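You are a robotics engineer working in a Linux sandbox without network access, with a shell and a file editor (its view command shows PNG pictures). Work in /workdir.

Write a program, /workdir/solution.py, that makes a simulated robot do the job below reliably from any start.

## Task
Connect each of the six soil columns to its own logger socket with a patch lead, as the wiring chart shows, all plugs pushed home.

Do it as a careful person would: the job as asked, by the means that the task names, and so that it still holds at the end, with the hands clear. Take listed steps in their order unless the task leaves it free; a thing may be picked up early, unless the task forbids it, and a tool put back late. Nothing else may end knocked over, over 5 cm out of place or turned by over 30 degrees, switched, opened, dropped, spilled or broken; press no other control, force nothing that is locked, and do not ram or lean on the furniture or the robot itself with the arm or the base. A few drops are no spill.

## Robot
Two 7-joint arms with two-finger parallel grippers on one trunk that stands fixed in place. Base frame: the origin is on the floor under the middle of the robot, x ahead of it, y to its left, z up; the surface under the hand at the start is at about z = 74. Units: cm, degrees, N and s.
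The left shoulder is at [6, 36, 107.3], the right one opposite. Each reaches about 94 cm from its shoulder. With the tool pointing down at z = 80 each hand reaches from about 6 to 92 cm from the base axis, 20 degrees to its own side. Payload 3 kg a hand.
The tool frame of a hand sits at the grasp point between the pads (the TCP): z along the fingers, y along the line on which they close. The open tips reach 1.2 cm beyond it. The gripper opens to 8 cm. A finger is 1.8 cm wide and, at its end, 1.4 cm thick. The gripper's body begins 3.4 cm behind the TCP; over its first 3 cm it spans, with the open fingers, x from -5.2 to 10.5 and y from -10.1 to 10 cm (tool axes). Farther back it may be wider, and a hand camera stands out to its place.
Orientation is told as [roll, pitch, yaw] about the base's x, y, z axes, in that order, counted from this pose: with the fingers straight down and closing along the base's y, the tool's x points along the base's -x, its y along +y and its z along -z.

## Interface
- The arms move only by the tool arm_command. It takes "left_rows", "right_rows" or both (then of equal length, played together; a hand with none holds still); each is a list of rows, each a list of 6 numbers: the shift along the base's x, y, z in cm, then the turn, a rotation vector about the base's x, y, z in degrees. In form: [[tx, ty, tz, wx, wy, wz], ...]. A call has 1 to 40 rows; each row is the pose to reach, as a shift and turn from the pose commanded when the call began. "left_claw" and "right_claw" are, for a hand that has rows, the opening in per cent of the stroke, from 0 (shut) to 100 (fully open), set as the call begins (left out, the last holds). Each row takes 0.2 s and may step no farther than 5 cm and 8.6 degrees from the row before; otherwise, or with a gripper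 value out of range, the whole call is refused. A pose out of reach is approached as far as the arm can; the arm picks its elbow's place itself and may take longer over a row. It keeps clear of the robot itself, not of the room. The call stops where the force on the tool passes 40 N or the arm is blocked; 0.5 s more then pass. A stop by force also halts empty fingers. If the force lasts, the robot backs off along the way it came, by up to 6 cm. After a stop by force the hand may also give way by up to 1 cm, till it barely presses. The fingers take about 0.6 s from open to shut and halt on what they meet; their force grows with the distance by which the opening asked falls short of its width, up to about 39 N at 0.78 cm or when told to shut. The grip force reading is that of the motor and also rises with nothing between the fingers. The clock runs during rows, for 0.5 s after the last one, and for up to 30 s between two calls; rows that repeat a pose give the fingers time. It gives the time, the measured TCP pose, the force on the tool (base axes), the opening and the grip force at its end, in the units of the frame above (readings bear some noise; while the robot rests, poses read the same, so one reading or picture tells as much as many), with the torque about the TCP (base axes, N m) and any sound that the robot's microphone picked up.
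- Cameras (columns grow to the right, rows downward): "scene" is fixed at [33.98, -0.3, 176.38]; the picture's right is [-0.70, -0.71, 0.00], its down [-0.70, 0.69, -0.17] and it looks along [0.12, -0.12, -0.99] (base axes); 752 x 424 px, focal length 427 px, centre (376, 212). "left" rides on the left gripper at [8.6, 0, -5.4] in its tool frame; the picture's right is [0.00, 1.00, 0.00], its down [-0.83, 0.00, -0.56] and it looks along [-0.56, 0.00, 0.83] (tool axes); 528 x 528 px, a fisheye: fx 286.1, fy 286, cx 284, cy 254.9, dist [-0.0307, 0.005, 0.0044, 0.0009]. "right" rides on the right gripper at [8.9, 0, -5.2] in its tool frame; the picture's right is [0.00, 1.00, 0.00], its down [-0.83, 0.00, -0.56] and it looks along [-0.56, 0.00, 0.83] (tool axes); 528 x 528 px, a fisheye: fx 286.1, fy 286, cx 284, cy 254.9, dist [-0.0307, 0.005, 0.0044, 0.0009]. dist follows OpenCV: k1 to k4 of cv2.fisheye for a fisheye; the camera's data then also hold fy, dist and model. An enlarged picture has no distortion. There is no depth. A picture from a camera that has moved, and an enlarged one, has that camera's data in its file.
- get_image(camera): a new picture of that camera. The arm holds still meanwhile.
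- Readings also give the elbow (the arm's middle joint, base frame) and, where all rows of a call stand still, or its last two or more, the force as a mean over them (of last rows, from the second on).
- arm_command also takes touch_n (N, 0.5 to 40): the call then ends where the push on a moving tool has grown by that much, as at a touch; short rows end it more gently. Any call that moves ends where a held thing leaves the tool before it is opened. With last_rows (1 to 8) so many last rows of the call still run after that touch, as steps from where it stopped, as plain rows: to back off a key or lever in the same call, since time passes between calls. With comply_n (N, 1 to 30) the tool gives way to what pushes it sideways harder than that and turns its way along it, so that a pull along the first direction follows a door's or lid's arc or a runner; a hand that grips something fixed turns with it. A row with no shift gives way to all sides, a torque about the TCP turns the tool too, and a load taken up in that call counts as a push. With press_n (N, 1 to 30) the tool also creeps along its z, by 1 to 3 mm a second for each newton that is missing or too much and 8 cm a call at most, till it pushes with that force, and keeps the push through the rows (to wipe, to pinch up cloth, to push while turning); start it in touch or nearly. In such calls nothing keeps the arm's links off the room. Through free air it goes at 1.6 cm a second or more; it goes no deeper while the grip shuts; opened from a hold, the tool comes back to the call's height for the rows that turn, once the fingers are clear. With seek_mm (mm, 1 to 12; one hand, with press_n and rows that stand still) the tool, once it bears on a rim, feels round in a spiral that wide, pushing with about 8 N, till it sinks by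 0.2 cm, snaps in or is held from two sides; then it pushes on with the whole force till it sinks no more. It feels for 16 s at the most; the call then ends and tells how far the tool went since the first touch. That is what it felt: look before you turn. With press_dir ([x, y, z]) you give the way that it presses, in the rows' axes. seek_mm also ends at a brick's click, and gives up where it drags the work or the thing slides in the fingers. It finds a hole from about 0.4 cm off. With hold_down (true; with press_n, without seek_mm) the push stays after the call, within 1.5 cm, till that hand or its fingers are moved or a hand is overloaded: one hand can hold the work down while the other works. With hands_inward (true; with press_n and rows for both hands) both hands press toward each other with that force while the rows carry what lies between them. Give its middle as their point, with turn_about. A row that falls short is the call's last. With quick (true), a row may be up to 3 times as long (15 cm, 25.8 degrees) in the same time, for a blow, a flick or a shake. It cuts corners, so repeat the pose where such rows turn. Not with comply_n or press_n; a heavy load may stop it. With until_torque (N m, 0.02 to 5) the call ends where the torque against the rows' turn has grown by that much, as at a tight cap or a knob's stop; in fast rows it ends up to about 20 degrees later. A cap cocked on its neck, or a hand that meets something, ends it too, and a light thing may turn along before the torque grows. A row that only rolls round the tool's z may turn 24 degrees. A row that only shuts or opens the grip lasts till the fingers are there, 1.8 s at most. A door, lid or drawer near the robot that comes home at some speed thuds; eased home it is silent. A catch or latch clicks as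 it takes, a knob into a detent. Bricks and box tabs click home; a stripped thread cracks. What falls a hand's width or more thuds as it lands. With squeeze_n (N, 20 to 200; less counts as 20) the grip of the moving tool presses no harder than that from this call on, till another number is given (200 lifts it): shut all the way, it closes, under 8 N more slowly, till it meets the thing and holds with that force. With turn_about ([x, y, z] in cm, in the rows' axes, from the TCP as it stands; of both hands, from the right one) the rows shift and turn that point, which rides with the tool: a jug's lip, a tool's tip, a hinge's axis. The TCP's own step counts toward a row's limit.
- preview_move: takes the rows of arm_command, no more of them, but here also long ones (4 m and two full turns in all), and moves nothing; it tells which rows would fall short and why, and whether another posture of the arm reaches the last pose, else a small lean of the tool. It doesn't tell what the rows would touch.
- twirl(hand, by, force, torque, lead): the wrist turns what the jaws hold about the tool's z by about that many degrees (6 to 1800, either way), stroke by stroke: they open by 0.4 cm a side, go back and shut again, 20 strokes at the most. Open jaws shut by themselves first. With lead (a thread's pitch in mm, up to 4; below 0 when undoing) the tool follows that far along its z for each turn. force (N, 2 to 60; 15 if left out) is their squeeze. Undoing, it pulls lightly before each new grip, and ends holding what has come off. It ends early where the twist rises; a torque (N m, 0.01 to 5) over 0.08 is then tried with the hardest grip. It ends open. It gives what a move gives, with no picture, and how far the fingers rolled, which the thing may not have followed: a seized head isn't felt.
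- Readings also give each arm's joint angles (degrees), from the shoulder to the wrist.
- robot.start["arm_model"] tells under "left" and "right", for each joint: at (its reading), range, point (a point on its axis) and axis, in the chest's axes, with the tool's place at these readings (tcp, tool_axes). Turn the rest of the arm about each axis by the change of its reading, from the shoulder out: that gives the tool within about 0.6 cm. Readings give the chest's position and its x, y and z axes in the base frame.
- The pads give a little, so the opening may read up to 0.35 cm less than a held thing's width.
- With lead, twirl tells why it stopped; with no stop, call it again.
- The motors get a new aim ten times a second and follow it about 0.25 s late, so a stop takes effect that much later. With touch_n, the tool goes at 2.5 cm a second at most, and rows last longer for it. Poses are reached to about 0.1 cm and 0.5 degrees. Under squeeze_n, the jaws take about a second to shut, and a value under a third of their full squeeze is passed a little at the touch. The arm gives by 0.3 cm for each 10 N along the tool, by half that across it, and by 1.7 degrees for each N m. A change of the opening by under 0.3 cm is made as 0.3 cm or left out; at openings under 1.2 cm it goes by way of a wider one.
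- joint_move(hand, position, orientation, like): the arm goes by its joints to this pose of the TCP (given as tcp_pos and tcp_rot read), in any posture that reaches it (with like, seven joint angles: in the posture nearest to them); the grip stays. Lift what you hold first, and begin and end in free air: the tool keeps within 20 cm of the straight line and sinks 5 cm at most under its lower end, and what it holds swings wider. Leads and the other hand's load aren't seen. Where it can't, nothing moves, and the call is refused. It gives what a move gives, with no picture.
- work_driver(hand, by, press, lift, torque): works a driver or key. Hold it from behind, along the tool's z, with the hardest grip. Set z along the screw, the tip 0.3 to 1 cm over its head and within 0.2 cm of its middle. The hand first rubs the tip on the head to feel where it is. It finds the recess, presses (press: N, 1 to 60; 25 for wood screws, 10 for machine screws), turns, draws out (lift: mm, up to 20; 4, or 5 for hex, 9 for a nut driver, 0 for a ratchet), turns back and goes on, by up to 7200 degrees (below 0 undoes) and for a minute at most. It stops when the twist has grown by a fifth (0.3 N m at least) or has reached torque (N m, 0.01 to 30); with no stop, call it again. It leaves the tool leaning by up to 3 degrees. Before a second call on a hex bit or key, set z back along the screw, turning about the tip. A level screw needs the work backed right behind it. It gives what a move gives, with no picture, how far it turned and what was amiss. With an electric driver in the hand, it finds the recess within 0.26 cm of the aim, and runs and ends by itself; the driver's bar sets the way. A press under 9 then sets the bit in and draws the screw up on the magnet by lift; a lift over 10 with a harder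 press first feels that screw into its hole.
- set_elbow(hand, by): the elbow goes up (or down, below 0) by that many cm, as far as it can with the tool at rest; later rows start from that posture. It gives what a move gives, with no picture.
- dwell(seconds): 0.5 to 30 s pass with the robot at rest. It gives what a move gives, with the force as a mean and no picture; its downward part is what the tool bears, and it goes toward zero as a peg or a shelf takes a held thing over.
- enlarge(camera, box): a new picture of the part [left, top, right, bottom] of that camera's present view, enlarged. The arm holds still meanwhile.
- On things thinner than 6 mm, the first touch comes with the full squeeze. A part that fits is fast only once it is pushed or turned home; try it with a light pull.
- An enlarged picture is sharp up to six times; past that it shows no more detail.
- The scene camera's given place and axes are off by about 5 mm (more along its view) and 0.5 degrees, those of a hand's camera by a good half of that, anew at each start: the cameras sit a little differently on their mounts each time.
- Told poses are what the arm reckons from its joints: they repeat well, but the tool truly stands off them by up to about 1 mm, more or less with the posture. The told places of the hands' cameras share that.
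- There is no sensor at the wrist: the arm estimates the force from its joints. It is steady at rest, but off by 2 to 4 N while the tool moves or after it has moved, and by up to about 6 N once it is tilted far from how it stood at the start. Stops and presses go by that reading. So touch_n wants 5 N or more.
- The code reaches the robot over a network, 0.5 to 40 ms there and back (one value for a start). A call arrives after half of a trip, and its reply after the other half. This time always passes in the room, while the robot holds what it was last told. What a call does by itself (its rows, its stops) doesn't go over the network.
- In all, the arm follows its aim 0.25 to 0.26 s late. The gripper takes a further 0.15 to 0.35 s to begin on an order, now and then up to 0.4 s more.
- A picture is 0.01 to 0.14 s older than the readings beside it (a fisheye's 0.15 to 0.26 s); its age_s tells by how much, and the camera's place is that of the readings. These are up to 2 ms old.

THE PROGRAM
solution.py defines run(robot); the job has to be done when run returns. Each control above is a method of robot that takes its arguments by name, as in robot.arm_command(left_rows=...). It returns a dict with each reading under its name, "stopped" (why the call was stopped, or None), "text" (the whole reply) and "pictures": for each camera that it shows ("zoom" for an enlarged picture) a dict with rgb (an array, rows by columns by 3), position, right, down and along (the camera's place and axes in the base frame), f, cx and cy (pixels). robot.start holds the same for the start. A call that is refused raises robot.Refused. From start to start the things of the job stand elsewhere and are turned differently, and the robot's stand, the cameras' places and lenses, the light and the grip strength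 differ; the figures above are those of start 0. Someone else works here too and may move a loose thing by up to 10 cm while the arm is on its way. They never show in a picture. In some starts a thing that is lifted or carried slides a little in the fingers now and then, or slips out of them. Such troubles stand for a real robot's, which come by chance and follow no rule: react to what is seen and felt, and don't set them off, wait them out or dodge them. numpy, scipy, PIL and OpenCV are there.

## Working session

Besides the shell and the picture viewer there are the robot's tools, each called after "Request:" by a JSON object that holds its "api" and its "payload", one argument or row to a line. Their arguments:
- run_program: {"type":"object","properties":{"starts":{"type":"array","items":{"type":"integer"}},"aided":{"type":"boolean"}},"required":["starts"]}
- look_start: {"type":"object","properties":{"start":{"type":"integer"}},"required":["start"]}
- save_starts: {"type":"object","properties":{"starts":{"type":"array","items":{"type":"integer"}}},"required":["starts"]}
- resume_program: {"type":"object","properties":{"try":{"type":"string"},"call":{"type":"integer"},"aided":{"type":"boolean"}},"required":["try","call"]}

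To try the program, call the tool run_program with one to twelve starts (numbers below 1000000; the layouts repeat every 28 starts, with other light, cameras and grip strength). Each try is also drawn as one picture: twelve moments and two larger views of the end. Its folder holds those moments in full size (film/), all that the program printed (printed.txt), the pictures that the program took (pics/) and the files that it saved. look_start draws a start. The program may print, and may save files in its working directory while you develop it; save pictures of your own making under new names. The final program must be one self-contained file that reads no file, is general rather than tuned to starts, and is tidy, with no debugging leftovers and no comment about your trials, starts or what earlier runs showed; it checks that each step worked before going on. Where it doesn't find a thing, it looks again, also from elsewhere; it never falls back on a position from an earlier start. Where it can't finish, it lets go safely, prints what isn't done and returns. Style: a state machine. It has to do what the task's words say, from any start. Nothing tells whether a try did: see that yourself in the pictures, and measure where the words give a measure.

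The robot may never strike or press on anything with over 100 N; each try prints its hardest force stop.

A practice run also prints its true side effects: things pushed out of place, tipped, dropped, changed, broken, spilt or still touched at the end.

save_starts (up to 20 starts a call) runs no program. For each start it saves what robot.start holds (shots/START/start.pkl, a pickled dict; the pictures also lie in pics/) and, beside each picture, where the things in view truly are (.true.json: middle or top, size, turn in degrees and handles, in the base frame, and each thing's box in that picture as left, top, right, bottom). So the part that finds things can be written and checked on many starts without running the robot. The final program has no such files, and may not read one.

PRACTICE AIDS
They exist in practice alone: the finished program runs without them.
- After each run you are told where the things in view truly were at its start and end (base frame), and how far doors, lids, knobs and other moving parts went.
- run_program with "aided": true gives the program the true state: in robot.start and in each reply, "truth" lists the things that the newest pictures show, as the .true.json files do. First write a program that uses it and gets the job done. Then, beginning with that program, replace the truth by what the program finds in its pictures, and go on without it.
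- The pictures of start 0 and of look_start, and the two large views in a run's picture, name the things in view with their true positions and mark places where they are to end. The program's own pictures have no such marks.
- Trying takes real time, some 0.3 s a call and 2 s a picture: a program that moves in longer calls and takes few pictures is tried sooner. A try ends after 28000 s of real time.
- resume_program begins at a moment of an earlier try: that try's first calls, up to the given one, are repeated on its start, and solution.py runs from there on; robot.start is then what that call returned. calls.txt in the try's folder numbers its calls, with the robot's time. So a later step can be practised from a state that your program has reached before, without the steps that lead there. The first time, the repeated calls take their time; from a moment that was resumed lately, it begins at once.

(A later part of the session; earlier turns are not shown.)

```bash
cd /workdir && ls && wc -l src/* && cat src/a_base.py
```

```text
ba0.pkl
build.py
dev.py
e1.py
e2.py
e3.py
e4.py
gcl.py
gf.py
lay.py
lg.py
lib0.py
mont.py
mv0.py
off.py
pics
rig.pkl
runs
sh.py
sh2.py
shots
solution.py
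src
src_old1
src_old2
st.py
start0
t1.py
t10.py
t11.py
t12.py
t13.py
t14.py
t15.py
t16.py
t17.py
t18.py
t19.py
t2.py
t20.py
t21.py
t3.py
t4.py
t5.py
t6.py
t7.py
t8.py
t9.py
v
  335 src/a_base.py
  186 src/b_rig.py
  213 src/c_map.py
  585 src/d_job.py
 1319 total
"""Wire six soil columns to a logger with patch leads, as the wiring chart shows.

Lengths are in cm, angles in degrees. The rig frame has its origin on the bench under the
middle of the logger's face, u into the rig, v to the left and w up.
"""
from collections import Counter, namedtuple
from itertools import product

import cv2
import numpy as np
from scipy import ndimage
from scipy.optimize import least_squares, linear_sum_assignment, minimize
from scipy.spatial import cKDTree
from scipy.spatial.transform import Rotation

BENCH_Z = 74.0
UP = np.array([0.0, 0.0, 1.0])

# The rig: logger sockets 1 to 6, then the columns' sockets from left to right.
SOCKET_V = np.array([9.25, 5.55, 1.85, -1.85, -5.55, -9.25, 35.0, 26.5, 18.0, -18.0, -26.5, -35.0])
SOCKET_W = 4.5
LOGGER_SOCKETS, COLUMN_SOCKETS = range(6), range(6, 12)
LOGGER_DEPTH, LOGGER_HALF_WIDTH, LOGGER_HEIGHT = 9.0, 12.0, 9.0
COLUMN_U, COLUMN_RADIUS, COLUMN_HEIGHT, SOIL_HEIGHT = 5.7, 3.3, 16.5, 14.25
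SWATCH_U, SWATCH_W, SWATCH_PITCH, CHART_LEAN = 17.7, 10.85, 6.4, 30.0

# A plug, measured from the middle of its square body.
BODY_HALF_LENGTH, BODY_HALF_WIDTH, PIN_LENGTH, BOOT_LENGTH = 1.3, 0.6, 1.4, 1.0
SEATED_U = -0.97  # where that middle stands when the plug is home
LEAD_LENGTH, LEG_LENGTH = 51.0, 24.0  # a lead is springy and keeps a bend between two straight legs
LEAD_HUES = {"red": 358.0, "orange": 26.0, "yellow": 52.0, "green": 135.0, "blue": 226.0, "purple": 268.0}
GREY_TINT = 0.2 * np.exp(1j * np.radians(215.0))

# The hand.
FINGER_HALF_WIDTH, FINGER_THICKNESS, FINGER_REACH, FULL_GAP = 0.9, 1.4, 1.18, 8.0
SIDE = {"left": 1, "right": -1}
SHOULDER = np.array([6.0, 36.0, 107.3])
WRIST_BACK, WRIST_OFFSET, ARM_LENGTH, OUT_OF_REACH = 20.7, 8.8, 69.5, 200.0
NATURAL_POSTURE = [0.0, 10.0, 0.0, 115.0, 0.0, 65.0, 0.0]
PARK = np.array([40.0, 50.0, 108.0])
CRUISE_Z = BENCH_Z + 18.0
GRIP_TILT, GRIP_BACK = 22.0, 0.95  # so held, a plug goes home before the hand meets the rig
OPEN_GAP = 2.3
RELEASE_HEIGHT = 1.4  # of the fingertips, which then open over whatever lies on the bench
GUARD_N, PUSH_N = 10.0, 29.0

Pose = namedtuple("Pose", "xyz yaw tilt")
Plug = namedtuple("Plug", "xyz yaw score")
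Spot = namedtuple("Spot", "xyz yaw length")


class Setback(Exception):
    """A step did not work out; the job goes on from a fresh look at the bench."""


def heard(reply, sound):
    return any(line.startswith("heard") and sound in line for line in reply["text"].splitlines())


def heading(yaw):
    return np.array([np.cos(np.radians(yaw)), np.sin(np.radians(yaw)), 0.0])


def direction(yaw, pitch):
    return np.cos(np.radians(pitch)) * heading(yaw) + np.sin(np.radians(pitch)) * UP


def bearing(vector):
    return np.degrees(np.arctan2(vector[1], vector[0]))


def wrap(angle):
    return (angle + 180.0) % 360.0 - 180.0


def tool_axes(yaw, tilt, roll=0.0):
    """Tool axes (columns) with the fingers tilted from straight down toward the heading."""
    return Rotation.from_euler("xyz", [roll, -tilt, yaw], degrees=True).as_matrix() * [-1.0, 1.0, -1.0]


def tip_drop(tilt):
    """How far the lowest edge of the fingertips lies under the TCP."""
    return FINGER_REACH * np.cos(np.radians(tilt)) + FINGER_HALF_WIDTH * abs(np.sin(np.radians(tilt)))


class View:
    """A picture with its camera model."""

    def __init__(self, picture, shift=0.0):
        self.rgb = picture["rgb"].astype(np.float32)
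        self.position = np.array(picture["position"], float) + shift
        left, _, right = np.linalg.svd(np.array([picture["right"], picture["down"], picture["along"]], float).T)
        self.axes = left @ right
        self.focal = np.array([picture["f"], picture.get("fy", picture["f"])])
        self.centre = np.array([picture["cx"], picture["cy"]])
        self.dist = np.array(picture["dist"]) if picture.get("model") == "fisheye" else None

    def project(self, points):
        local = (np.asarray(points, float) - self.position) @ self.axes
        if self.dist is None:
            return self.centre + self.focal * local[..., :2] / np.maximum(local[..., 2:], 1e-3)
        radius = np.hypot(local[..., 0], local[..., 1]) + 1e-9
        angle = np.arctan2(radius, local[..., 2])
        bent = angle * np.polyval(np.r_[self.dist[::-1], 1.0], angle ** 2)
        return self.centre + self.focal * local[..., :2] * (bent / radius)[..., None]

    def colours(self, points):
        return sample(self.rgb, self.project(points))


def sample(image, pixels):
    """Interpolated image values at a two-dimensional array of pixel positions; zero outside."""
    pixels = np.clip(pixels, -1e4, 1e4).astype(np.float32)
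    return cv2.remap(image, pixels[..., 0], pixels[..., 1], cv2.INTER_LINEAR)


def grid(origin, row_axis, row_span, column_axis, column_span, cell):
    """Points of a plane patch, as an array of rows by columns."""
    rows = np.arange(row_span[0], row_span[1] + cell / 2, cell)
    columns = np.arange(column_span[0], column_span[1] + cell / 2, cell)
    return origin + rows[:, None, None] * row_axis + columns[None, :, None] * column_axis


class Hand:
    """One arm: moves in terms of position, heading and tilt, and takes calibrated pictures."""

    def __init__(self, robot, name):
        self.robot, self.name, self.side = robot, name, SIDE[name]
        self.shoulder = SHOULDER * [1, self.side, 1]
        self.mount_error = np.zeros(3)
        self.white = None
        self.shut = self.heard_pop = False
        self.yaw = 0.0
        self.read(robot.start)

    def read(self, reply):
        roll, pitch, yaw = reply[self.name + "_tcp_rot"]
        self.xyz = np.array(reply[self.name + "_tcp_pos"], float)
        self.axes = tool_axes(yaw, -pitch, roll)
        self.yaw += wrap(yaw - self.yaw)
        self.tilt = -pitch
        self.gap = reply[self.name + "_finger_gap"]
        self.force = np.array(reply[self.name + "_ft_force"], float)
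        self.joints = reply[self.name + "_joint angles"]
        self.stopped = bool(reply["stopped"])
        self.heard_pop |= heard(reply, "pop")

    @property
    def pose(self):
        return Pose(self.xyz, self.yaw, self.tilt)

    def twist(self, pose):
        """How far the heading of a pose lies from the middle of the wrist's range."""
        return wrap(pose.yaw - bearing(pose.xyz - self.shoulder) + 45.0 * self.side)

    def unwound(self, pose):
        """The same pose with its heading inside the range that the wrist can turn through."""
        middle = bearing(pose.xyz - self.shoulder) - 45.0 * self.side
        return pose._replace(yaw=middle + self.twist(pose))

    def strain(self, *poses):
        """How awkward the worst of these poses is: the arm's extension, plus penalties."""
        def strain_at(pose):
            along = direction(pose.yaw, pose.tilt - 90.0)
            arm = pose.xyz - WRIST_BACK * along - self.shoulder
            extension = np.hypot(arm @ along, np.linalg.norm(arm - (arm @ along) * along) - WRIST_OFFSET)
            twist = self.twist(pose) * self.side
            folded = twist > 0.0 and pose.tilt > 5.0 and np.linalg.norm((pose.xyz - self.shoulder)[:2]) < 46.0
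            return max(extension, 50.0) + 0.3 * max(abs(twist) - 110.0, 0.0) + 25.0 * folded + OUT_OF_REACH * (extension > ARM_LENGTH)

        return max(map(strain_at, poses))

    def rows_to(self, poses):
        return [[*map(float, pose.xyz - self.xyz),
                 *map(float, Rotation.from_matrix(tool_axes(pose.yaw, pose.tilt) @ self.axes.T).as_rotvec(degrees=True))]
                for pose in poses]

    def path(self, waypoints, step, turn):
        poses, last = [], self.pose
        for goal in waypoints:
            angle = np.hypot(goal.yaw - last.yaw, goal.tilt - last.tilt)
            count = int(np.ceil(max(np.linalg.norm(goal.xyz - last.xyz) / step, angle / turn, 1e-6)))
            poses += [Pose(*(a + (b - a) * (k + 1) / count for a, b in zip(last, goal))) for k in range(count)]
            last = goal
        return poses

    def command(self, rows, gap=None, **options):
        options[self.name + "_rows"] = rows
        if gap is not None:
            self.shut = gap == 0.0
            options[self.name + "_claw"] = float(np.clip(100.0 * gap / FULL_GAP, 0.0, 100.0))
        reply = self.robot.arm_command(**options)
        self.read(reply)
        return reply

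    def move(self, *waypoints, step=4.0, turn=7.5, gap=None, **options):
        """Pass through the waypoints and come to rest; tell whether the last one was reached."""
        poses = self.path(waypoints, step, turn)
        poses += poses[-1:] * 2
        while poses:
            count = 1
            while count < min(len(poses), 40) and abs(poses[count].yaw - self.yaw) < 140.0:
                count += 1
            if self.command(self.rows_to(poses[:count]), gap, **options)["stopped"]:
                return False
            if np.linalg.norm(self.xyz - poses[count - 1].xyz) > 0.8:
                return False
            poses = poses[count:]
        return abs(self.yaw - waypoints[-1].yaw) < 3.0

    def go(self, *waypoints, **options):
        if not self.move(*waypoints, **options):
            raise Setback(f"the {self.name} hand did not get to {np.round(waypoints[-1].xyz, 1)}")

    def travel(self, goal, gap=None):
        """Go to a pose with nothing in the hand, by way of a height that clears the columns."""
        height = max(CRUISE_Z, min(self.xyz[2], goal.xyz[2]))
        start, end = (pose._replace(xyz=np.r_[pose.xyz[:2], max(pose.xyz[2], height)]) for pose in (self.pose, goal))
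        if np.linalg.norm((goal.xyz - self.xyz)[:2]) < 3.0 and abs(goal.yaw - self.yaw) < 20.0:
            return self.move(goal, gap=gap)
        return self.move(start, end, goal, gap=gap)

    def straighten(self, pose):
        """Go by the joints to a pose high over the bench, which puts a wandering elbow back."""
        self.read(self.robot.joint_move(hand=self.name, position=pose.xyz.tolist(), like=NATURAL_POSTURE,
                                        orientation=[0.0, -float(pose.tilt), float(wrap(pose.yaw))]))
        self.yaw = wrap(self.yaw)

    def retire(self, pose):
        """Travel to a pose high over the bench and end there in the arm's natural posture."""
        arrived = np.linalg.norm(pose.xyz - self.xyz) < 0.5 and abs(pose.yaw - self.yaw) < 3.0 or self.travel(pose)
        if not arrived and self.stopped:
            raise Setback(f"something holds the {self.name} hand back")
        if not arrived or max(abs(self.joints[2]), abs(self.joints[4])) > 40.0:
            self.straighten(pose)

    def park(self):
        self.retire(Pose(PARK * [1, self.side, 1], 0.0, 0.0))

    def shifted(self, shift):
        return Pose(self.xyz + shift, self.yaw, self.tilt)

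    def hover(self, height):
        """Go up or down, as far as nothing resists, till the fingertips are that far over the bench."""
        rise = BENCH_Z + height + tip_drop(self.tilt) - self.xyz[2]
        if abs(rise) > 0.3:
            self.move(self.shifted(rise * UP), touch_n=GUARD_N)

    def set_gap(self, gap):
        self.command([[0.0] * 6] * 6, gap)

    def look(self, box=None):
        if box is None:
            picture = self.robot.get_image(camera=self.name)["pictures"][self.name]
        else:
            picture = self.robot.enlarge(camera=self.name, box=[int(round(b)) for b in box])["pictures"]["zoom"]
        return View(picture, self.axes @ self.mount_error)

    def pixel_of(self, point):
        """Where a point would show in this hand's plain picture now."""
        start = self.robot.start
        roll, pitch, yaw = start[self.name + "_tcp_rot"]
        local = (point - self.xyz) @ self.axes - self.mount_error
        return View(start["pictures"][self.name]).project(
            start[self.name + "_tcp_pos"] + tool_axes(yaw, -pitch, roll) @ local)

    def look_closely(self, point, half_size):
        """An enlarged picture round a point, half_size pixels of the plain picture to each side."""
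        size = self.robot.start["pictures"][self.name]["rgb"].shape[0]
        middle = np.clip(self.pixel_of(point), half_size, size - half_size)
        return self.look(np.r_[middle - half_size, middle + half_size])


def fit_outline(view, image, outline, start, spread, reaches):
    """Fit a model's outline to the places where the image falls off most steeply outward.

    outline(params) gives points on the model's edges and their outward normals in the picture.
    Returns the parameters and the share of the points that lie on an edge.
    """
    params = np.array(start, float)
    for reach in reaches:
        place, normals = outline(params)
        offsets = np.arange(-reach - 3.0, reach + 3.01, 0.5)
        pixels = view.project(place(params))
        profiles = sample(image, pixels[:, None] + offsets[None, :, None] * normals[:, None])
        fall = -ndimage.gaussian_filter1d(profiles, 2.5, axis=1, order=1, mode="nearest")[:, 6:-6]
        offsets = offsets[6:-6]
        best = np.argmax(fall * (1.0 - 0.3 * (offsets / reach) ** 2), axis=1)
        strength = np.maximum(fall[np.arange(len(best)), best], 0.0)
        weights = np.clip(strength / (0.5 * np.median(strength) + 1e-9), 0.0, 1.0)
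        targets = pixels + offsets[best, None] * normals

        def misfit(values):
            return np.sum((view.project(place(values)) - targets) * normals, axis=1)

        params = least_squares(lambda values: np.r_[weights * misfit(values), (values - start) / spread],
                               params, loss="cauchy", f_scale=max(1.0, reach / 6.0)).x
    return params, float(np.mean((np.abs(misfit(params)) < 2.0) & (weights > 0.5)))


def pad_outline(gap):
    """Points (tool frame) on the edges of the black pads as the hand's camera sees them, and outward steps."""
    points, steps = [], []
    for side in (-1.0, 1.0):
        for first, last, outward in (((0.88, 0.1, 0.87), (0.88, 0.75, 0.87), (0.0, 0.0, 1.0)),
                                     ((-0.88, -0.01, 0.7), (-0.88, -0.01, -0.45), (0.0, -1.0, 0.0)),
                                     ((-0.88, 0.1, -0.6), (-0.88, 0.7, -0.6), (0.0, 0.0, -1.0))):
            edge = (np.linspace(first, last, 12) + [0.0, gap / 2, 0.0]) * [1.0, side, 1.0]
            points.append(edge)
            steps.append(np.tile(np.multiply(outward, [1.0, side, 1.0]), (len(edge), 1)))
    return np.vstack(points), np.vstack(steps)


def measure_mount(hand):
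    """Find how far the camera sits off its told place from where it sees the open pads."""
    centre = hand.pixel_of(hand.xyz)
    view = hand.look(np.r_[centre - [160, 100], centre + [160, 80]])
    points, steps = pad_outline(hand.gap)

    def place(error):
        return hand.xyz + (points - error) @ hand.axes.T

    def outline(error):
        normals = view.project(place(error) + 0.05 * steps @ hand.axes.T) - view.project(place(error))
        return place, normals / np.linalg.norm(normals, axis=1, keepdims=True)

    darkness = -view.rgb.mean(axis=2)
    smooth = cv2.GaussianBlur(np.log(8.0 - darkness), (0, 0), 1.5)
    span = np.arange(-0.9, 0.91, 0.075)
    trials = np.stack(np.meshgrid(span, span, span), axis=-1).reshape(-1, 1, 3)
    pixels, normals = view.project(place(trials)), outline(np.zeros(3))[1]
    contrast = np.clip(sample(smooth, pixels + 3 * normals) - sample(smooth, pixels - 3 * normals), -0.8, 0.8)
    rough = trials[np.argmax(contrast.sum(axis=1)), 0]
    error, share = fit_outline(view, darkness, outline, rough, np.full(3, 1.0), (5.0, 3.0))
    return hand.mount_error + error, share
```

```bash
cd /workdir && cat src/b_rig.py
```

```text
class Rig:
    """Where the logger and the columns stand."""

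    def __init__(self, origin, yaw):
        self.origin, self.yaw = np.array(origin, float), yaw
        self.axes = np.column_stack([heading(yaw), heading(yaw + 90.0), UP])
        self.inward, self.leftward = self.axes[:, 0], self.axes[:, 1]

    def point(self, u, v, w=0.0):
        return self.origin + self.axes @ [u, v, w]

    def local(self, points):
        return (points - self.origin) @ self.axes

    def socket(self, index):
        return self.point(0.0, SOCKET_V[index], SOCKET_W)

    def flat(self, point):
        """A point's place on the bench as the complex number u + iv."""
        return complex(*self.local(point)[:2])

    def seated_plug(self, index, short=0.0):
        return Plug(self.point(SEATED_U - short, SOCKET_V[index], SOCKET_W), self.yaw, 1.0)

    def pose(self, u, v, w, yaw=0.0, tilt=0.0):
        return Pose(self.point(u, v, w), self.yaw + yaw, tilt)


def hand_hull():
    """Points on the outside of the hand (tool frame), fingers left out."""
    def block(xs, ys, zs):
        return np.stack(np.meshgrid(xs, ys, zs), axis=-1).reshape(-1, 3)

    across = np.linspace(-10.2, 10.2, 18)
    turns = np.radians(np.arange(0, 360, 20))
    return np.vstack([block([-2.0, 0.0, 2.0], across, [-3.4]),
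                      block([-2.7, 2.7], across, [-6.0]),
                      block([-3.2, 3.2], across, [-9.5]),
                      block([-5.2, -4.0], np.linspace(-2.2, 2.2, 5), [-4.55, -8.8]),
                      block([7.0, 8.8, 10.5], [-1.8, 0.0, 1.8], [-4.5, -8.0]),
                      np.column_stack([6.0 * np.cos(turns), 6.0 * np.sin(turns), np.full(len(turns), -11.0)])])


HAND_HULL = hand_hull()


def hand_clearance(rig, pose, plugged, gap=3.0):
    """Least distance between the hand at this pose and the rig with its plugged-in plugs."""
    fingers = [(x, y, z) for x in (-FINGER_HALF_WIDTH, FINGER_HALF_WIDTH)
               for thickness, z in ((FINGER_THICKNESS, FINGER_REACH), (2.6, -2.5))
               for y in np.linspace(-1.0, 1.0, 11) * (gap / 2 + thickness)]
    u, v, w = rig.local(pose.xyz + np.vstack([HAND_HULL, fingers]) @ tool_axes(pose.yaw, pose.tilt).T).T

    def to_block(front, middle, half_width, top):
        gaps = np.array([front - u, np.abs(v - middle) - half_width, w - top])
        return np.where(gaps.max(axis=0) > 0, np.linalg.norm(np.maximum(gaps, 0), axis=0), gaps.max(axis=0))

    distances = [to_block(0.0, 0.0, LOGGER_HALF_WIDTH, LOGGER_HEIGHT), to_block(0.0, 0.0, 39.0, 0.4)]
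    for middle in SOCKET_V[COLUMN_SOCKETS]:
        distances.append(to_block(0.0, middle, 1.7, SOCKET_W + 1.7))
        distances.append(np.maximum(np.hypot(u - COLUMN_U, v - middle) - COLUMN_RADIUS, w - COLUMN_HEIGHT))
    distances += [to_block(-3.5, SOCKET_V[index], 0.7, SOCKET_W + 0.6) for index in plugged]
    return float(np.min(distances))


def find_logger(views):
    """Rough place of the rig from the logger's green top, or None."""
    cell = 0.3
    points = grid(np.array([0.0, 0.0, BENCH_Z + LOGGER_HEIGHT]), heading(0), (30, 105), heading(90), (-60, 60), cell)
    green = np.zeros(points.shape[:2], np.float32)
    for view in views:
        hue, saturation, value = cv2.split(cv2.cvtColor(view.colours(points) / 255.0, cv2.COLOR_RGB2HSV))
        green += (hue > 135) & (hue < 195) & (saturation > 0.3) & (value > 0.12)
    offsets = grid(np.zeros(3), heading(0), (-18, 18), heading(90), (-18, 18), cell)
    best_area, best = 60.0, None
    for yaw in np.arange(-30.0, 30.1, 1.5):
        u, v = offsets @ heading(yaw), np.abs(offsets @ heading(yaw + 90.0))
        top = (u > 0) & (u < LOGGER_DEPTH) & (v < LOGGER_HALF_WIDTH)
        rim = (u > -1.5) & (u < LOGGER_DEPTH + 1.5) & (v < LOGGER_HALF_WIDTH + 1.5)
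        area = cv2.filter2D(green, -1, (2.0 * top - rim).astype(np.float32)) * cell ** 2
        index = np.unravel_index(np.argmax(area), area.shape)
        if area[index] > best_area:
            best_area, best = area[index], Rig([*points[index][:2], BENCH_Z], yaw)
    return best


def find_hole(view, rig, place, reach, ring=(0.36, 0.52)):
    """Pixel of a round dark hole in a plain face within reach of the given place, or None."""
    cell = 0.025
    span = (-reach - 0.6, reach + 0.6)
    points = grid(place, UP, span, rig.leftward, span, cell)
    grey = view.colours(points).mean(axis=2)
    if grey.min() <= 0.0:
        return None
    wide = cv2.GaussianBlur(grey, (0, 0), 0.36 / cell)
    dip = (1.0 - cv2.GaussianBlur(grey, (0, 0), 0.12 / cell) / wide) * (np.linalg.norm(points - place, axis=2) < reach)
    index = np.unravel_index(np.argmax(dip), dip.shape)
    radius = np.linalg.norm(points - points[index], axis=2)
    rim = cv2.GaussianBlur(grey, (0, 0), 0.04 / cell)[(radius > ring[0]) & (radius < ring[1])]
    if dip[index] < 0.12 or rim.std() > 0.09 * rim.mean():
        return None
    weights = np.maximum(0.88 * rim.mean() - grey, 0.0) * (radius < ring[0])
    return view.project(np.tensordot(weights, points, 2) / weights.sum())


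def fit_rig(views, rough):
    """Exact place of the rig from the socket holes in close views, or None."""
    dips = []
    for view in views:
        grey = view.rgb.mean(axis=2) + 1.0
        dips.append(np.clip(1.0 - cv2.GaussianBlur(grey, (0, 0), 1.5) / cv2.GaussianBlur(grey, (0, 0), 5.0), 0.0, 0.15))
    span = np.arange(-2.0, 2.01, 0.1)
    shifts = np.stack(np.meshgrid(span, span, [-0.3, 0.0, 0.3]), axis=-1).reshape(-1, 1, 3)
    best_score, rig = -1.0, rough
    for yaw in rough.yaw + np.arange(-4.5, 4.51, 0.25):
        holes = np.array([Rig(rough.origin, yaw).socket(index) for index in range(12)])
        scores = sum(sample(dip, view.project(holes + shifts)).sum(axis=1) for view, dip in zip(views, dips))
        if scores.max() > best_score:
            best_score, rig = scores.max(), Rig(rough.origin + shifts[np.argmax(scores), 0], yaw)
    for reach in (0.7, 0.4):
        found = [(view, index, find_hole(view, rig, rig.socket(index), reach)) for view in views for index in range(12)
                 if np.linalg.norm(rig.socket(index) - view.position) < 33.0]
        found = [item for item in found if item[2] is not None]
        if len(found) < 10:
            return None

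        def misfit(params):
            return np.concatenate([view.project(Rig(params[:3], params[3]).socket(index)) - pixel
                                   for view, index, pixel in found])

        params = least_squares(misfit, np.r_[rig.origin, rig.yaw], loss="soft_l1").x
        rig = Rig(params[:3], params[3])
    return Rig([*params[:2], BENCH_Z], params[3]) if np.percentile(np.abs(misfit(params)), 80) < 3.5 else None


def bench_colour(view, rig):
    """The bench's colour in this picture; colours are judged relative to it."""
    colours = view.colours(grid(rig.origin, rig.inward, (-28, -2), rig.leftward, (-36, 36), 0.5)).reshape(-1, 3)
    return np.median(colours[colours.min(axis=1) > 25.0], axis=0)


def read_swatches(view, rig):
    """Colours of the row of six swatches on the chart, socket 1 first."""
    slope = np.sin(np.radians(CHART_LEAN)) * rig.inward + np.cos(np.radians(CHART_LEAN)) * UP
    pitch, half_width, half_height = 32, 4, 6
    best_score, best = -1.0, None
    for scale in np.arange(0.8, 1.25, 0.015):
        image = view.colours(grid(rig.point(SWATCH_U, 0.0, SWATCH_W), slope, (-10, 10), -rig.leftward, (-40, 40),
                                  scale * SWATCH_PITCH / pitch))
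        logs = np.log(image + 10.0)
        size = (2 * half_width + 1, 2 * half_height + 1)
        inside = cv2.blur(logs, size)
        uneven = np.sqrt(np.maximum(cv2.blur(logs ** 2, size) - inside ** 2, 0.0).sum(axis=2))
        beside, below = cv2.blur(logs, (3, size[1])), cv2.blur(logs, (size[0], 2))
        card = [np.roll(beside, 11, 1), np.roll(beside, -11, 1), np.roll(below, 12, 0), np.roll(below, -12, 0)]
        contrast = np.min([np.linalg.norm(inside - side, axis=2) for side in card], axis=0)
        boxed = np.clip(contrast - uneven - np.linalg.norm(card[0] - card[1], axis=2), 0.0, 0.3)
        boxed = np.sqrt(cv2.blur(boxed, (3, 3)).clip(0.0))
        for rise in np.arange(-4.0, 4.1, 0.5):
            steps = np.round(np.outer(np.arange(6) - 2.5, [rise, pitch])).astype(int)
            score = sum(np.roll(boxed, tuple(-step), (0, 1)) for step in steps)
            if score.max() > best_score:
                rows, columns = ((np.unravel_index(np.argmax(score), score.shape) + steps) % score.shape).T
                best_score, best = score.max(), cv2.blur(image, (5, 7))[rows, columns]
    return best / bench_colour(view, rig)


def soil_colour(view, rig, index):
    top = grid(rig.point(COLUMN_U, SOCKET_V[index], SOIL_HEIGHT), rig.inward, (-1.2, 1.2), rig.leftward, (-1.2, 1.2), 0.2)
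    return np.median(view.colours(top), axis=(0, 1)) / bench_colour(view, rig)


def match_soils(soils, swatches):
    """The swatch for each soil, the worst colour misfit and the margin over the next best pairing."""
    def features(colours):
        logs = np.log(np.asarray(colours) + 0.03)
        logs -= logs.mean(axis=0)
        return logs - 0.6 * logs.mean(axis=1, keepdims=True)

    cost = np.sum((features(soils)[:, None] - features(swatches)[None]) ** 2, axis=2)
    order = linear_sum_assignment(cost)[1]
    margin = min(cost[a, order[b]] + cost[b, order[a]] - cost[a, order[a]] - cost[b, order[b]]
                 for a in range(6) for b in range(a))
    return tuple(map(int, order)), float(cost[range(6), order].max()), float(margin)
```

```bash
cd /workdir && cat src/c_map.py
```

```text
def lead_masks(relative, blur):
    """For each lead, the pixels of its colour in an image given relative to the bench's colour.

    Tints between the bench's beige and plain grey count as no colour; glare and blur only add those.
    A blurred edge, up to blur pixels wide, is cut at half its height.
    """
    hue, saturation, value = cv2.split(cv2.cvtColor(relative.astype(np.float32), cv2.COLOR_RGB2HSV))
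    tint = saturation * np.exp(1j * np.radians(hue))
    vividness = np.abs(tint - GREY_TINT * np.clip((tint / GREY_TINT).real, -0.3, 1.3))
    gaps = np.abs(wrap(np.angle(tint - GREY_TINT / 2, deg=True)[..., None] - np.array(list(LEAD_HUES.values()))))
    chroma = (vividness * value).astype(np.float32)
    least = np.maximum(0.05, 0.45 * cv2.dilate(chroma, np.ones((2 * blur + 1,) * 2)))
    coloured = (vividness > 0.13) & (chroma > least) & (gaps.min(axis=-1) < 35.0)
    return {colour: coloured & (gaps.argmin(axis=-1) == k) for k, colour in enumerate(LEAD_HUES)}


def snagged_finger(hand, held=None):
    """The side, along the tool's y, of a finger that has a cable on the ledge over its pad; or 0."""
    view = hand.look()
    relative = cv2.GaussianBlur(view.rgb, (0, 0), 1.0) / hand.white
    for side in (-1, 1):
        ledge = grid(hand.xyz + hand.axes @ [0.0, side * hand.gap / 2, -0.6], hand.axes[:, 0], (-0.6, 0.6),
                     side * hand.axes[:, 1], (0.15, 1.3), 0.05)
        masks = lead_masks(sample(relative, view.project(ledge)), 0)
        if any(mask.mean() > 0.12 for colour, mask in masks.items() if colour != held):
            return side
    return 0


class BenchMap:
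    """A picture laid flat on the bench in front of the rig, sorted into leads and bare bench."""

    def __init__(self, view, rig, white, u_span, v_span, cell, height=BODY_HALF_WIDTH):
        self.view, self.rig, self.cell = view, rig, cell
        self.corner = np.array([u_span[0], v_span[0]])
        self.points = grid(rig.point(0, 0, height), rig.inward, u_span, rig.leftward, v_span, cell)
        relative = cv2.GaussianBlur(view.colours(self.points), (0, 0), 0.04 / cell) / white
        value = relative.max(axis=2)
        self.seen = ndimage.binary_erosion(value > 0.02, iterations=2, border_value=1)
        small = cv2.resize(value, None, fx=cell / 0.4, fy=cell / 0.4, interpolation=cv2.INTER_AREA)
        level = cv2.resize(ndimage.median_filter(small, 13), value.shape[::-1])
        wide = cv2.getStructuringElement(cv2.MORPH_ELLIPSE, (int(2.8 / cell),) * 2)
        self.leads = {colour: mask & self.seen & (cv2.dilate(cv2.erode(mask.astype(np.uint8), wide), wide, iterations=2) == 0)
                      for colour, mask in lead_masks(relative, round(0.3 / cell)).items()}
        self.coloured = np.any(list(self.leads.values()), axis=0)
        self.dark = self.seen & (value < 0.4 * level) & (value - relative.min(axis=2) < 0.12)
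        self.coloured &= ~self.dark
        self.bodies = ndimage.binary_opening(self.coloured, np.ones((round(0.8 / cell),) * 2))

    def cell_of(self, points):
        """Map positions (column, row) at which the camera shows these points."""
        camera = self.view.position
        share = (self.points[0, 0, 2] - camera[2]) / (points[..., 2:] - camera[2])
        return ((self.rig.local(camera + share * (points - camera))[..., :2] - self.corner) / self.cell)[..., ::-1]

    def stamp(self, image, points, value, origin=0.0):
        """Fill the outline of a convex thing as it shows in the map."""
        corners = np.round((self.cell_of(points) - origin) * 16).astype(np.int32)
        cv2.fillConvexPoly(image, cv2.convexHull(corners), value, shift=4)

    def plugs(self, colour, least_score=0.3):
        """The plugs of this colour that lie in the map, best match first."""
        own = self.leads[colour] & ~self.dark
        depth = ndimage.distance_transform_edt(cv2.morphologyEx(own.astype(np.uint8), cv2.MORPH_CLOSE, np.ones((3, 3))))
        hidden = ndimage.binary_dilation(self.others(colour), iterations=round(0.15 / self.cell)) & ~own
        found = []
        for _ in range(8):
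            index = np.unravel_index(np.argmax(depth), depth.shape)
            if depth[index] * self.cell < 0.33:
                break
            depth[np.linalg.norm(self.points - self.points[index], axis=2) < 1.6] = 0.0
            found.append(self.match_plug(own, hidden, index))
        best = []
        for plug in sorted(found, key=lambda plug: -plug.score):
            if plug.score > least_score and all(np.linalg.norm(plug.xyz - other.xyz) > 1.1 for other in best):
                best.append(plug)
        return best

    def match_plug(self, own, hidden, index):
        """The best fit of a plug's body and dark boot near a cell; other leads may hide parts of it."""
        half, slack = int(2.9 / self.cell), int(1.3 / self.cell)
        size = half + slack
        layers = [np.where(own, 1.0, np.where(hidden, 0.5, -1.0)),
                  np.where(self.dark, 1.0, np.where(hidden, 0.4, -0.5)),
                  own * 1.0]
        layers = [np.pad(layer, size)[index[0]:index[0] + 2 * size + 1, index[1]:index[1] + 2 * size + 1]
                  .astype(np.float32) for layer in layers]
        middle, origin = self.points[index], np.array(index[::-1]) - half

        def trial(yaw):
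            body, boot, halo = np.zeros((3, 2 * half + 1, 2 * half + 1), np.float32)
            self.stamp(halo, box_corners(middle, yaw, (-1.7, 1.8), 1.05, 0.6), 1.0, origin)
            self.stamp(boot, box_corners(middle, yaw, (-2.2, -1.35), 0.22, 0.22), 1.0, origin)
            self.stamp(body, box_corners(middle, yaw, (-1.28, 1.28), 0.56, 0.56), 1.0, origin)
            body, boot, halo = body * (1 - boot), boot * (1 - body), halo * (1 - body) * (1 - boot)
            scores = sum(weight * cv2.matchTemplate(layer, kernel, cv2.TM_CCORR) / max(kernel.sum(), 1.0)
                         for weight, layer, kernel in zip((0.75, 0.25, -0.5), layers, (body, boot, halo)))
            row, column = np.unravel_index(np.argmax(scores), scores.shape)
            shift = ((row - slack) * self.rig.inward + (column - slack) * self.rig.leftward) * self.cell
            return Plug(middle + shift, wrap(yaw), float(scores[row, column]))

        rough = max(map(trial, np.arange(0.0, 360.0, 10.0)), key=lambda plug: plug.score)
        return max(map(trial, rough.yaw + np.arange(-8.0, 8.1, 1.0)), key=lambda plug: plug.score)

    def patch(self, middle, yaw, along, half_width, half_height=0.0):
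        """The cells in which a box shows."""
        image = np.zeros(self.seen.shape, np.uint8)
        self.stamp(image, box_corners(middle, yaw, along, half_width, half_height), 1)
        return image > 0

    def area(self, mask):
        return np.count_nonzero(mask) * self.cell ** 2

    def others(self, colour):
        """The cells that show other leads, less thin fringes of mixed colour."""
        kernel = np.ones((round(0.25 / self.cell),) * 2)
        return ndimage.binary_opening(self.coloured & ~self.leads[colour], kernel)

    def clearance(self, mask, places):
        """Distance from places (u + iv) to the nearest cell of a mask or the end of the map."""
        distances = ndimage.distance_transform_edt(np.pad(self.seen & ~mask, 1)) * self.cell
        cells = (places - complex(*self.corner)) / self.cell
        return ndimage.map_coordinates(distances, [cells.real + 1.0, cells.imag + 1.0], order=1)

    def trace(self, colour, plug):
        """Follow a lead's cable from one of its plugs, also under other leads, as far as it shows.

        Each spot gives the heading back toward the plug and the length from the plug's middle.
        """
        own = self.leads[colour] & ~self.dark
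        depth = ndimage.distance_transform_edt(own) * self.cell
        support = np.where(own, np.minimum(1.3 + 3.0 * depth, 1.9), 0.8 * (self.coloured | self.dark)).astype(np.float32)
        first, step, turns = BODY_HALF_LENGTH + BOOT_LENGTH, 0.6, np.radians(np.arange(-21.0, 21.1, 7.0))
        column, row = self.cell_of(plug.xyz - first * heading(plug.yaw))
        ways = -np.exp(1j * np.radians(plug.yaw - self.rig.yaw + np.repeat([-15.0, 0.0, 15.0], 5)))
        paths = (row + 1j * column + 1j * ways * np.tile(np.linspace(-0.4, 0.4, 5), 3) / self.cell)[:, None]
        scores, best_score, best = np.zeros(len(ways)), 1.0, None
        for _ in range(round((LEAD_LENGTH - 2.0 * first) / step)):
            ways = np.outer(ways, np.exp(1j * turns))
            ends = paths[:, -1:] + ways * step / self.cell
            scores = scores[:, None] + sample(support, np.stack([ends.imag, ends.real], axis=-1)) - 0.9 - 2.5 * turns ** 2
            ways, ends, scores = ways.ravel(), ends.ravel(), scores.ravel()
            order = np.argsort(-scores)
            states = np.round(ends * self.cell / 0.15) + 1e4 * np.round(np.angle(ways) / 0.15)
            keep = order[np.sort(np.unique(states[order], return_index=True)[1])[:300]]
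            paths, ways, scores = np.column_stack([paths[keep // len(turns)], ends[keep]]), ways[keep], scores[keep]
            if scores[0] > best_score:
                best_score, best = scores[0], paths[0]
        if best is None:
            return []
        points = self.points[0, 0] + self.cell * (np.outer(best.real, self.rig.inward) + np.outer(best.imag, self.rig.leftward))
        tangents = ndimage.gaussian_filter1d(points, 1.0, axis=0, order=1, mode="nearest")
        return [Spot(point, bearing(-tangent), first + step * k) for k, (point, tangent) in enumerate(zip(points, tangents))]

    def clutter(self, spots):
        """For each spot of a cable, the offsets of the nearby cells that show anything but this stretch of it."""
        things = self.points[self.coloured | self.dark]
        tree, line = cKDTree(things), np.array([spot.xyz for spot in spots])
        for k, spot in enumerate(spots):
            near = things[tree.query_ball_point(spot.xyz, 3.4)]
            yield near[np.linalg.norm(near[:, None] - line[max(k - 4, 0):k + 5], axis=2).min(axis=1) > 0.55] - spot.xyz


def box_corners(middle, yaw, along, half_width, half_height):
    return np.array([middle + a * heading(yaw) + b * heading(yaw + 90.0) + c * UP
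                     for a in along for b in (-half_width, half_width) for c in (-half_height, half_height)])


def ring(middle, axis, radius):
    side = np.cross(UP, axis)
    side /= np.linalg.norm(side)
    turns = np.radians(np.arange(0, 360, 30))[:, None]
    return middle + radius * (np.cos(turns) * side + np.sin(turns) * np.cross(axis, side))


def fit_plug(view, white, colour, middle, yaw):
    """Shift along, rise and pitch of a plug seen from behind, against its expected middle, and the match."""
    relative = cv2.GaussianBlur(cv2.resize(view.rgb, None, fx=0.5, fy=0.5, interpolation=cv2.INTER_AREA), (0, 0), 1.0) / white
    own, brightness, side = lead_masks(relative, 0)[colour], relative.max(axis=2), heading(yaw + 90.0)
    slack = np.array([0.8, 0.9, 30.0])
    left, right = np.sort(view.project(middle + np.outer([-0.75, 0.75], side))[:, 0] / 2).astype(int)
    edged = own[:, max(left, 0):right].sum(axis=1, keepdims=True) >= 2
    on_body = np.where(own, 1.0, np.where(brightness < 0.2, 0.0, -1.0))
    on_top = np.where(edged, 0.7, -0.7) * np.ones(own.shape)  # glare whitens the top face but not its edges
    on_boot = np.where(~own & (brightness < 0.45), 1.0, -1.0)

    def match(params):
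        centre, axis = middle + params[0] * heading(yaw) + params[1] * UP, direction(yaw, params[2])
        body = np.array([centre + 1.25 * a * axis + 0.57 * (b * side + c * np.cross(axis, side))
                         for c in (-1, 1) for a in (-1, 1) for b in (-1, 1)])
        tail = centre - (BODY_HALF_LENGTH + BOOT_LENGTH) * axis
        boot = np.vstack([ring(centre - BODY_HALF_LENGTH * axis, axis, 0.42), ring(tail, axis, 0.28)])
        cable = np.vstack([ring(tail, axis, 0.2), ring(tail - 2.0 * axis, axis, 0.2)])
        parts = ((body[4:], on_top), (body[[0, 1, 4, 5]], on_body), (boot, on_boot), (cable, 0.3 * on_body))
        drawn = np.zeros(own.shape, np.uint8)
        for label, (points, _) in enumerate(parts, 1):
            corners = np.round((view.project(points) - 0.5) * 8).astype(np.int32)
            cv2.fillConvexPoly(drawn, cv2.convexHull(corners), label, shift=4)
        return sum(gain[drawn == label].sum() for label, (_, gain) in enumerate(parts, 1)), np.count_nonzero(drawn) + 1.0

    def merit(params):
        return match(params)[0] / nominal_area - 0.03 * np.sum((params / slack) ** 2)

    nominal_area = match(np.zeros(3))[1]
    trials = np.stack(np.meshgrid([0.0], np.linspace(-1, 1, 13), np.linspace(-1, 1, 11)), axis=-1).reshape(-1, 3) * slack
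    best = max(trials, key=merit)
    for size in (0.25, 0.1):
        best = minimize(lambda params: -merit(params), best, method="Nelder-Mead",
                        options={"initial_simplex": best + np.vstack([np.zeros(3), np.diag(slack) * size]), "maxfev": 120}).x
    gain, area = match(best)
    return best, gain / area
```

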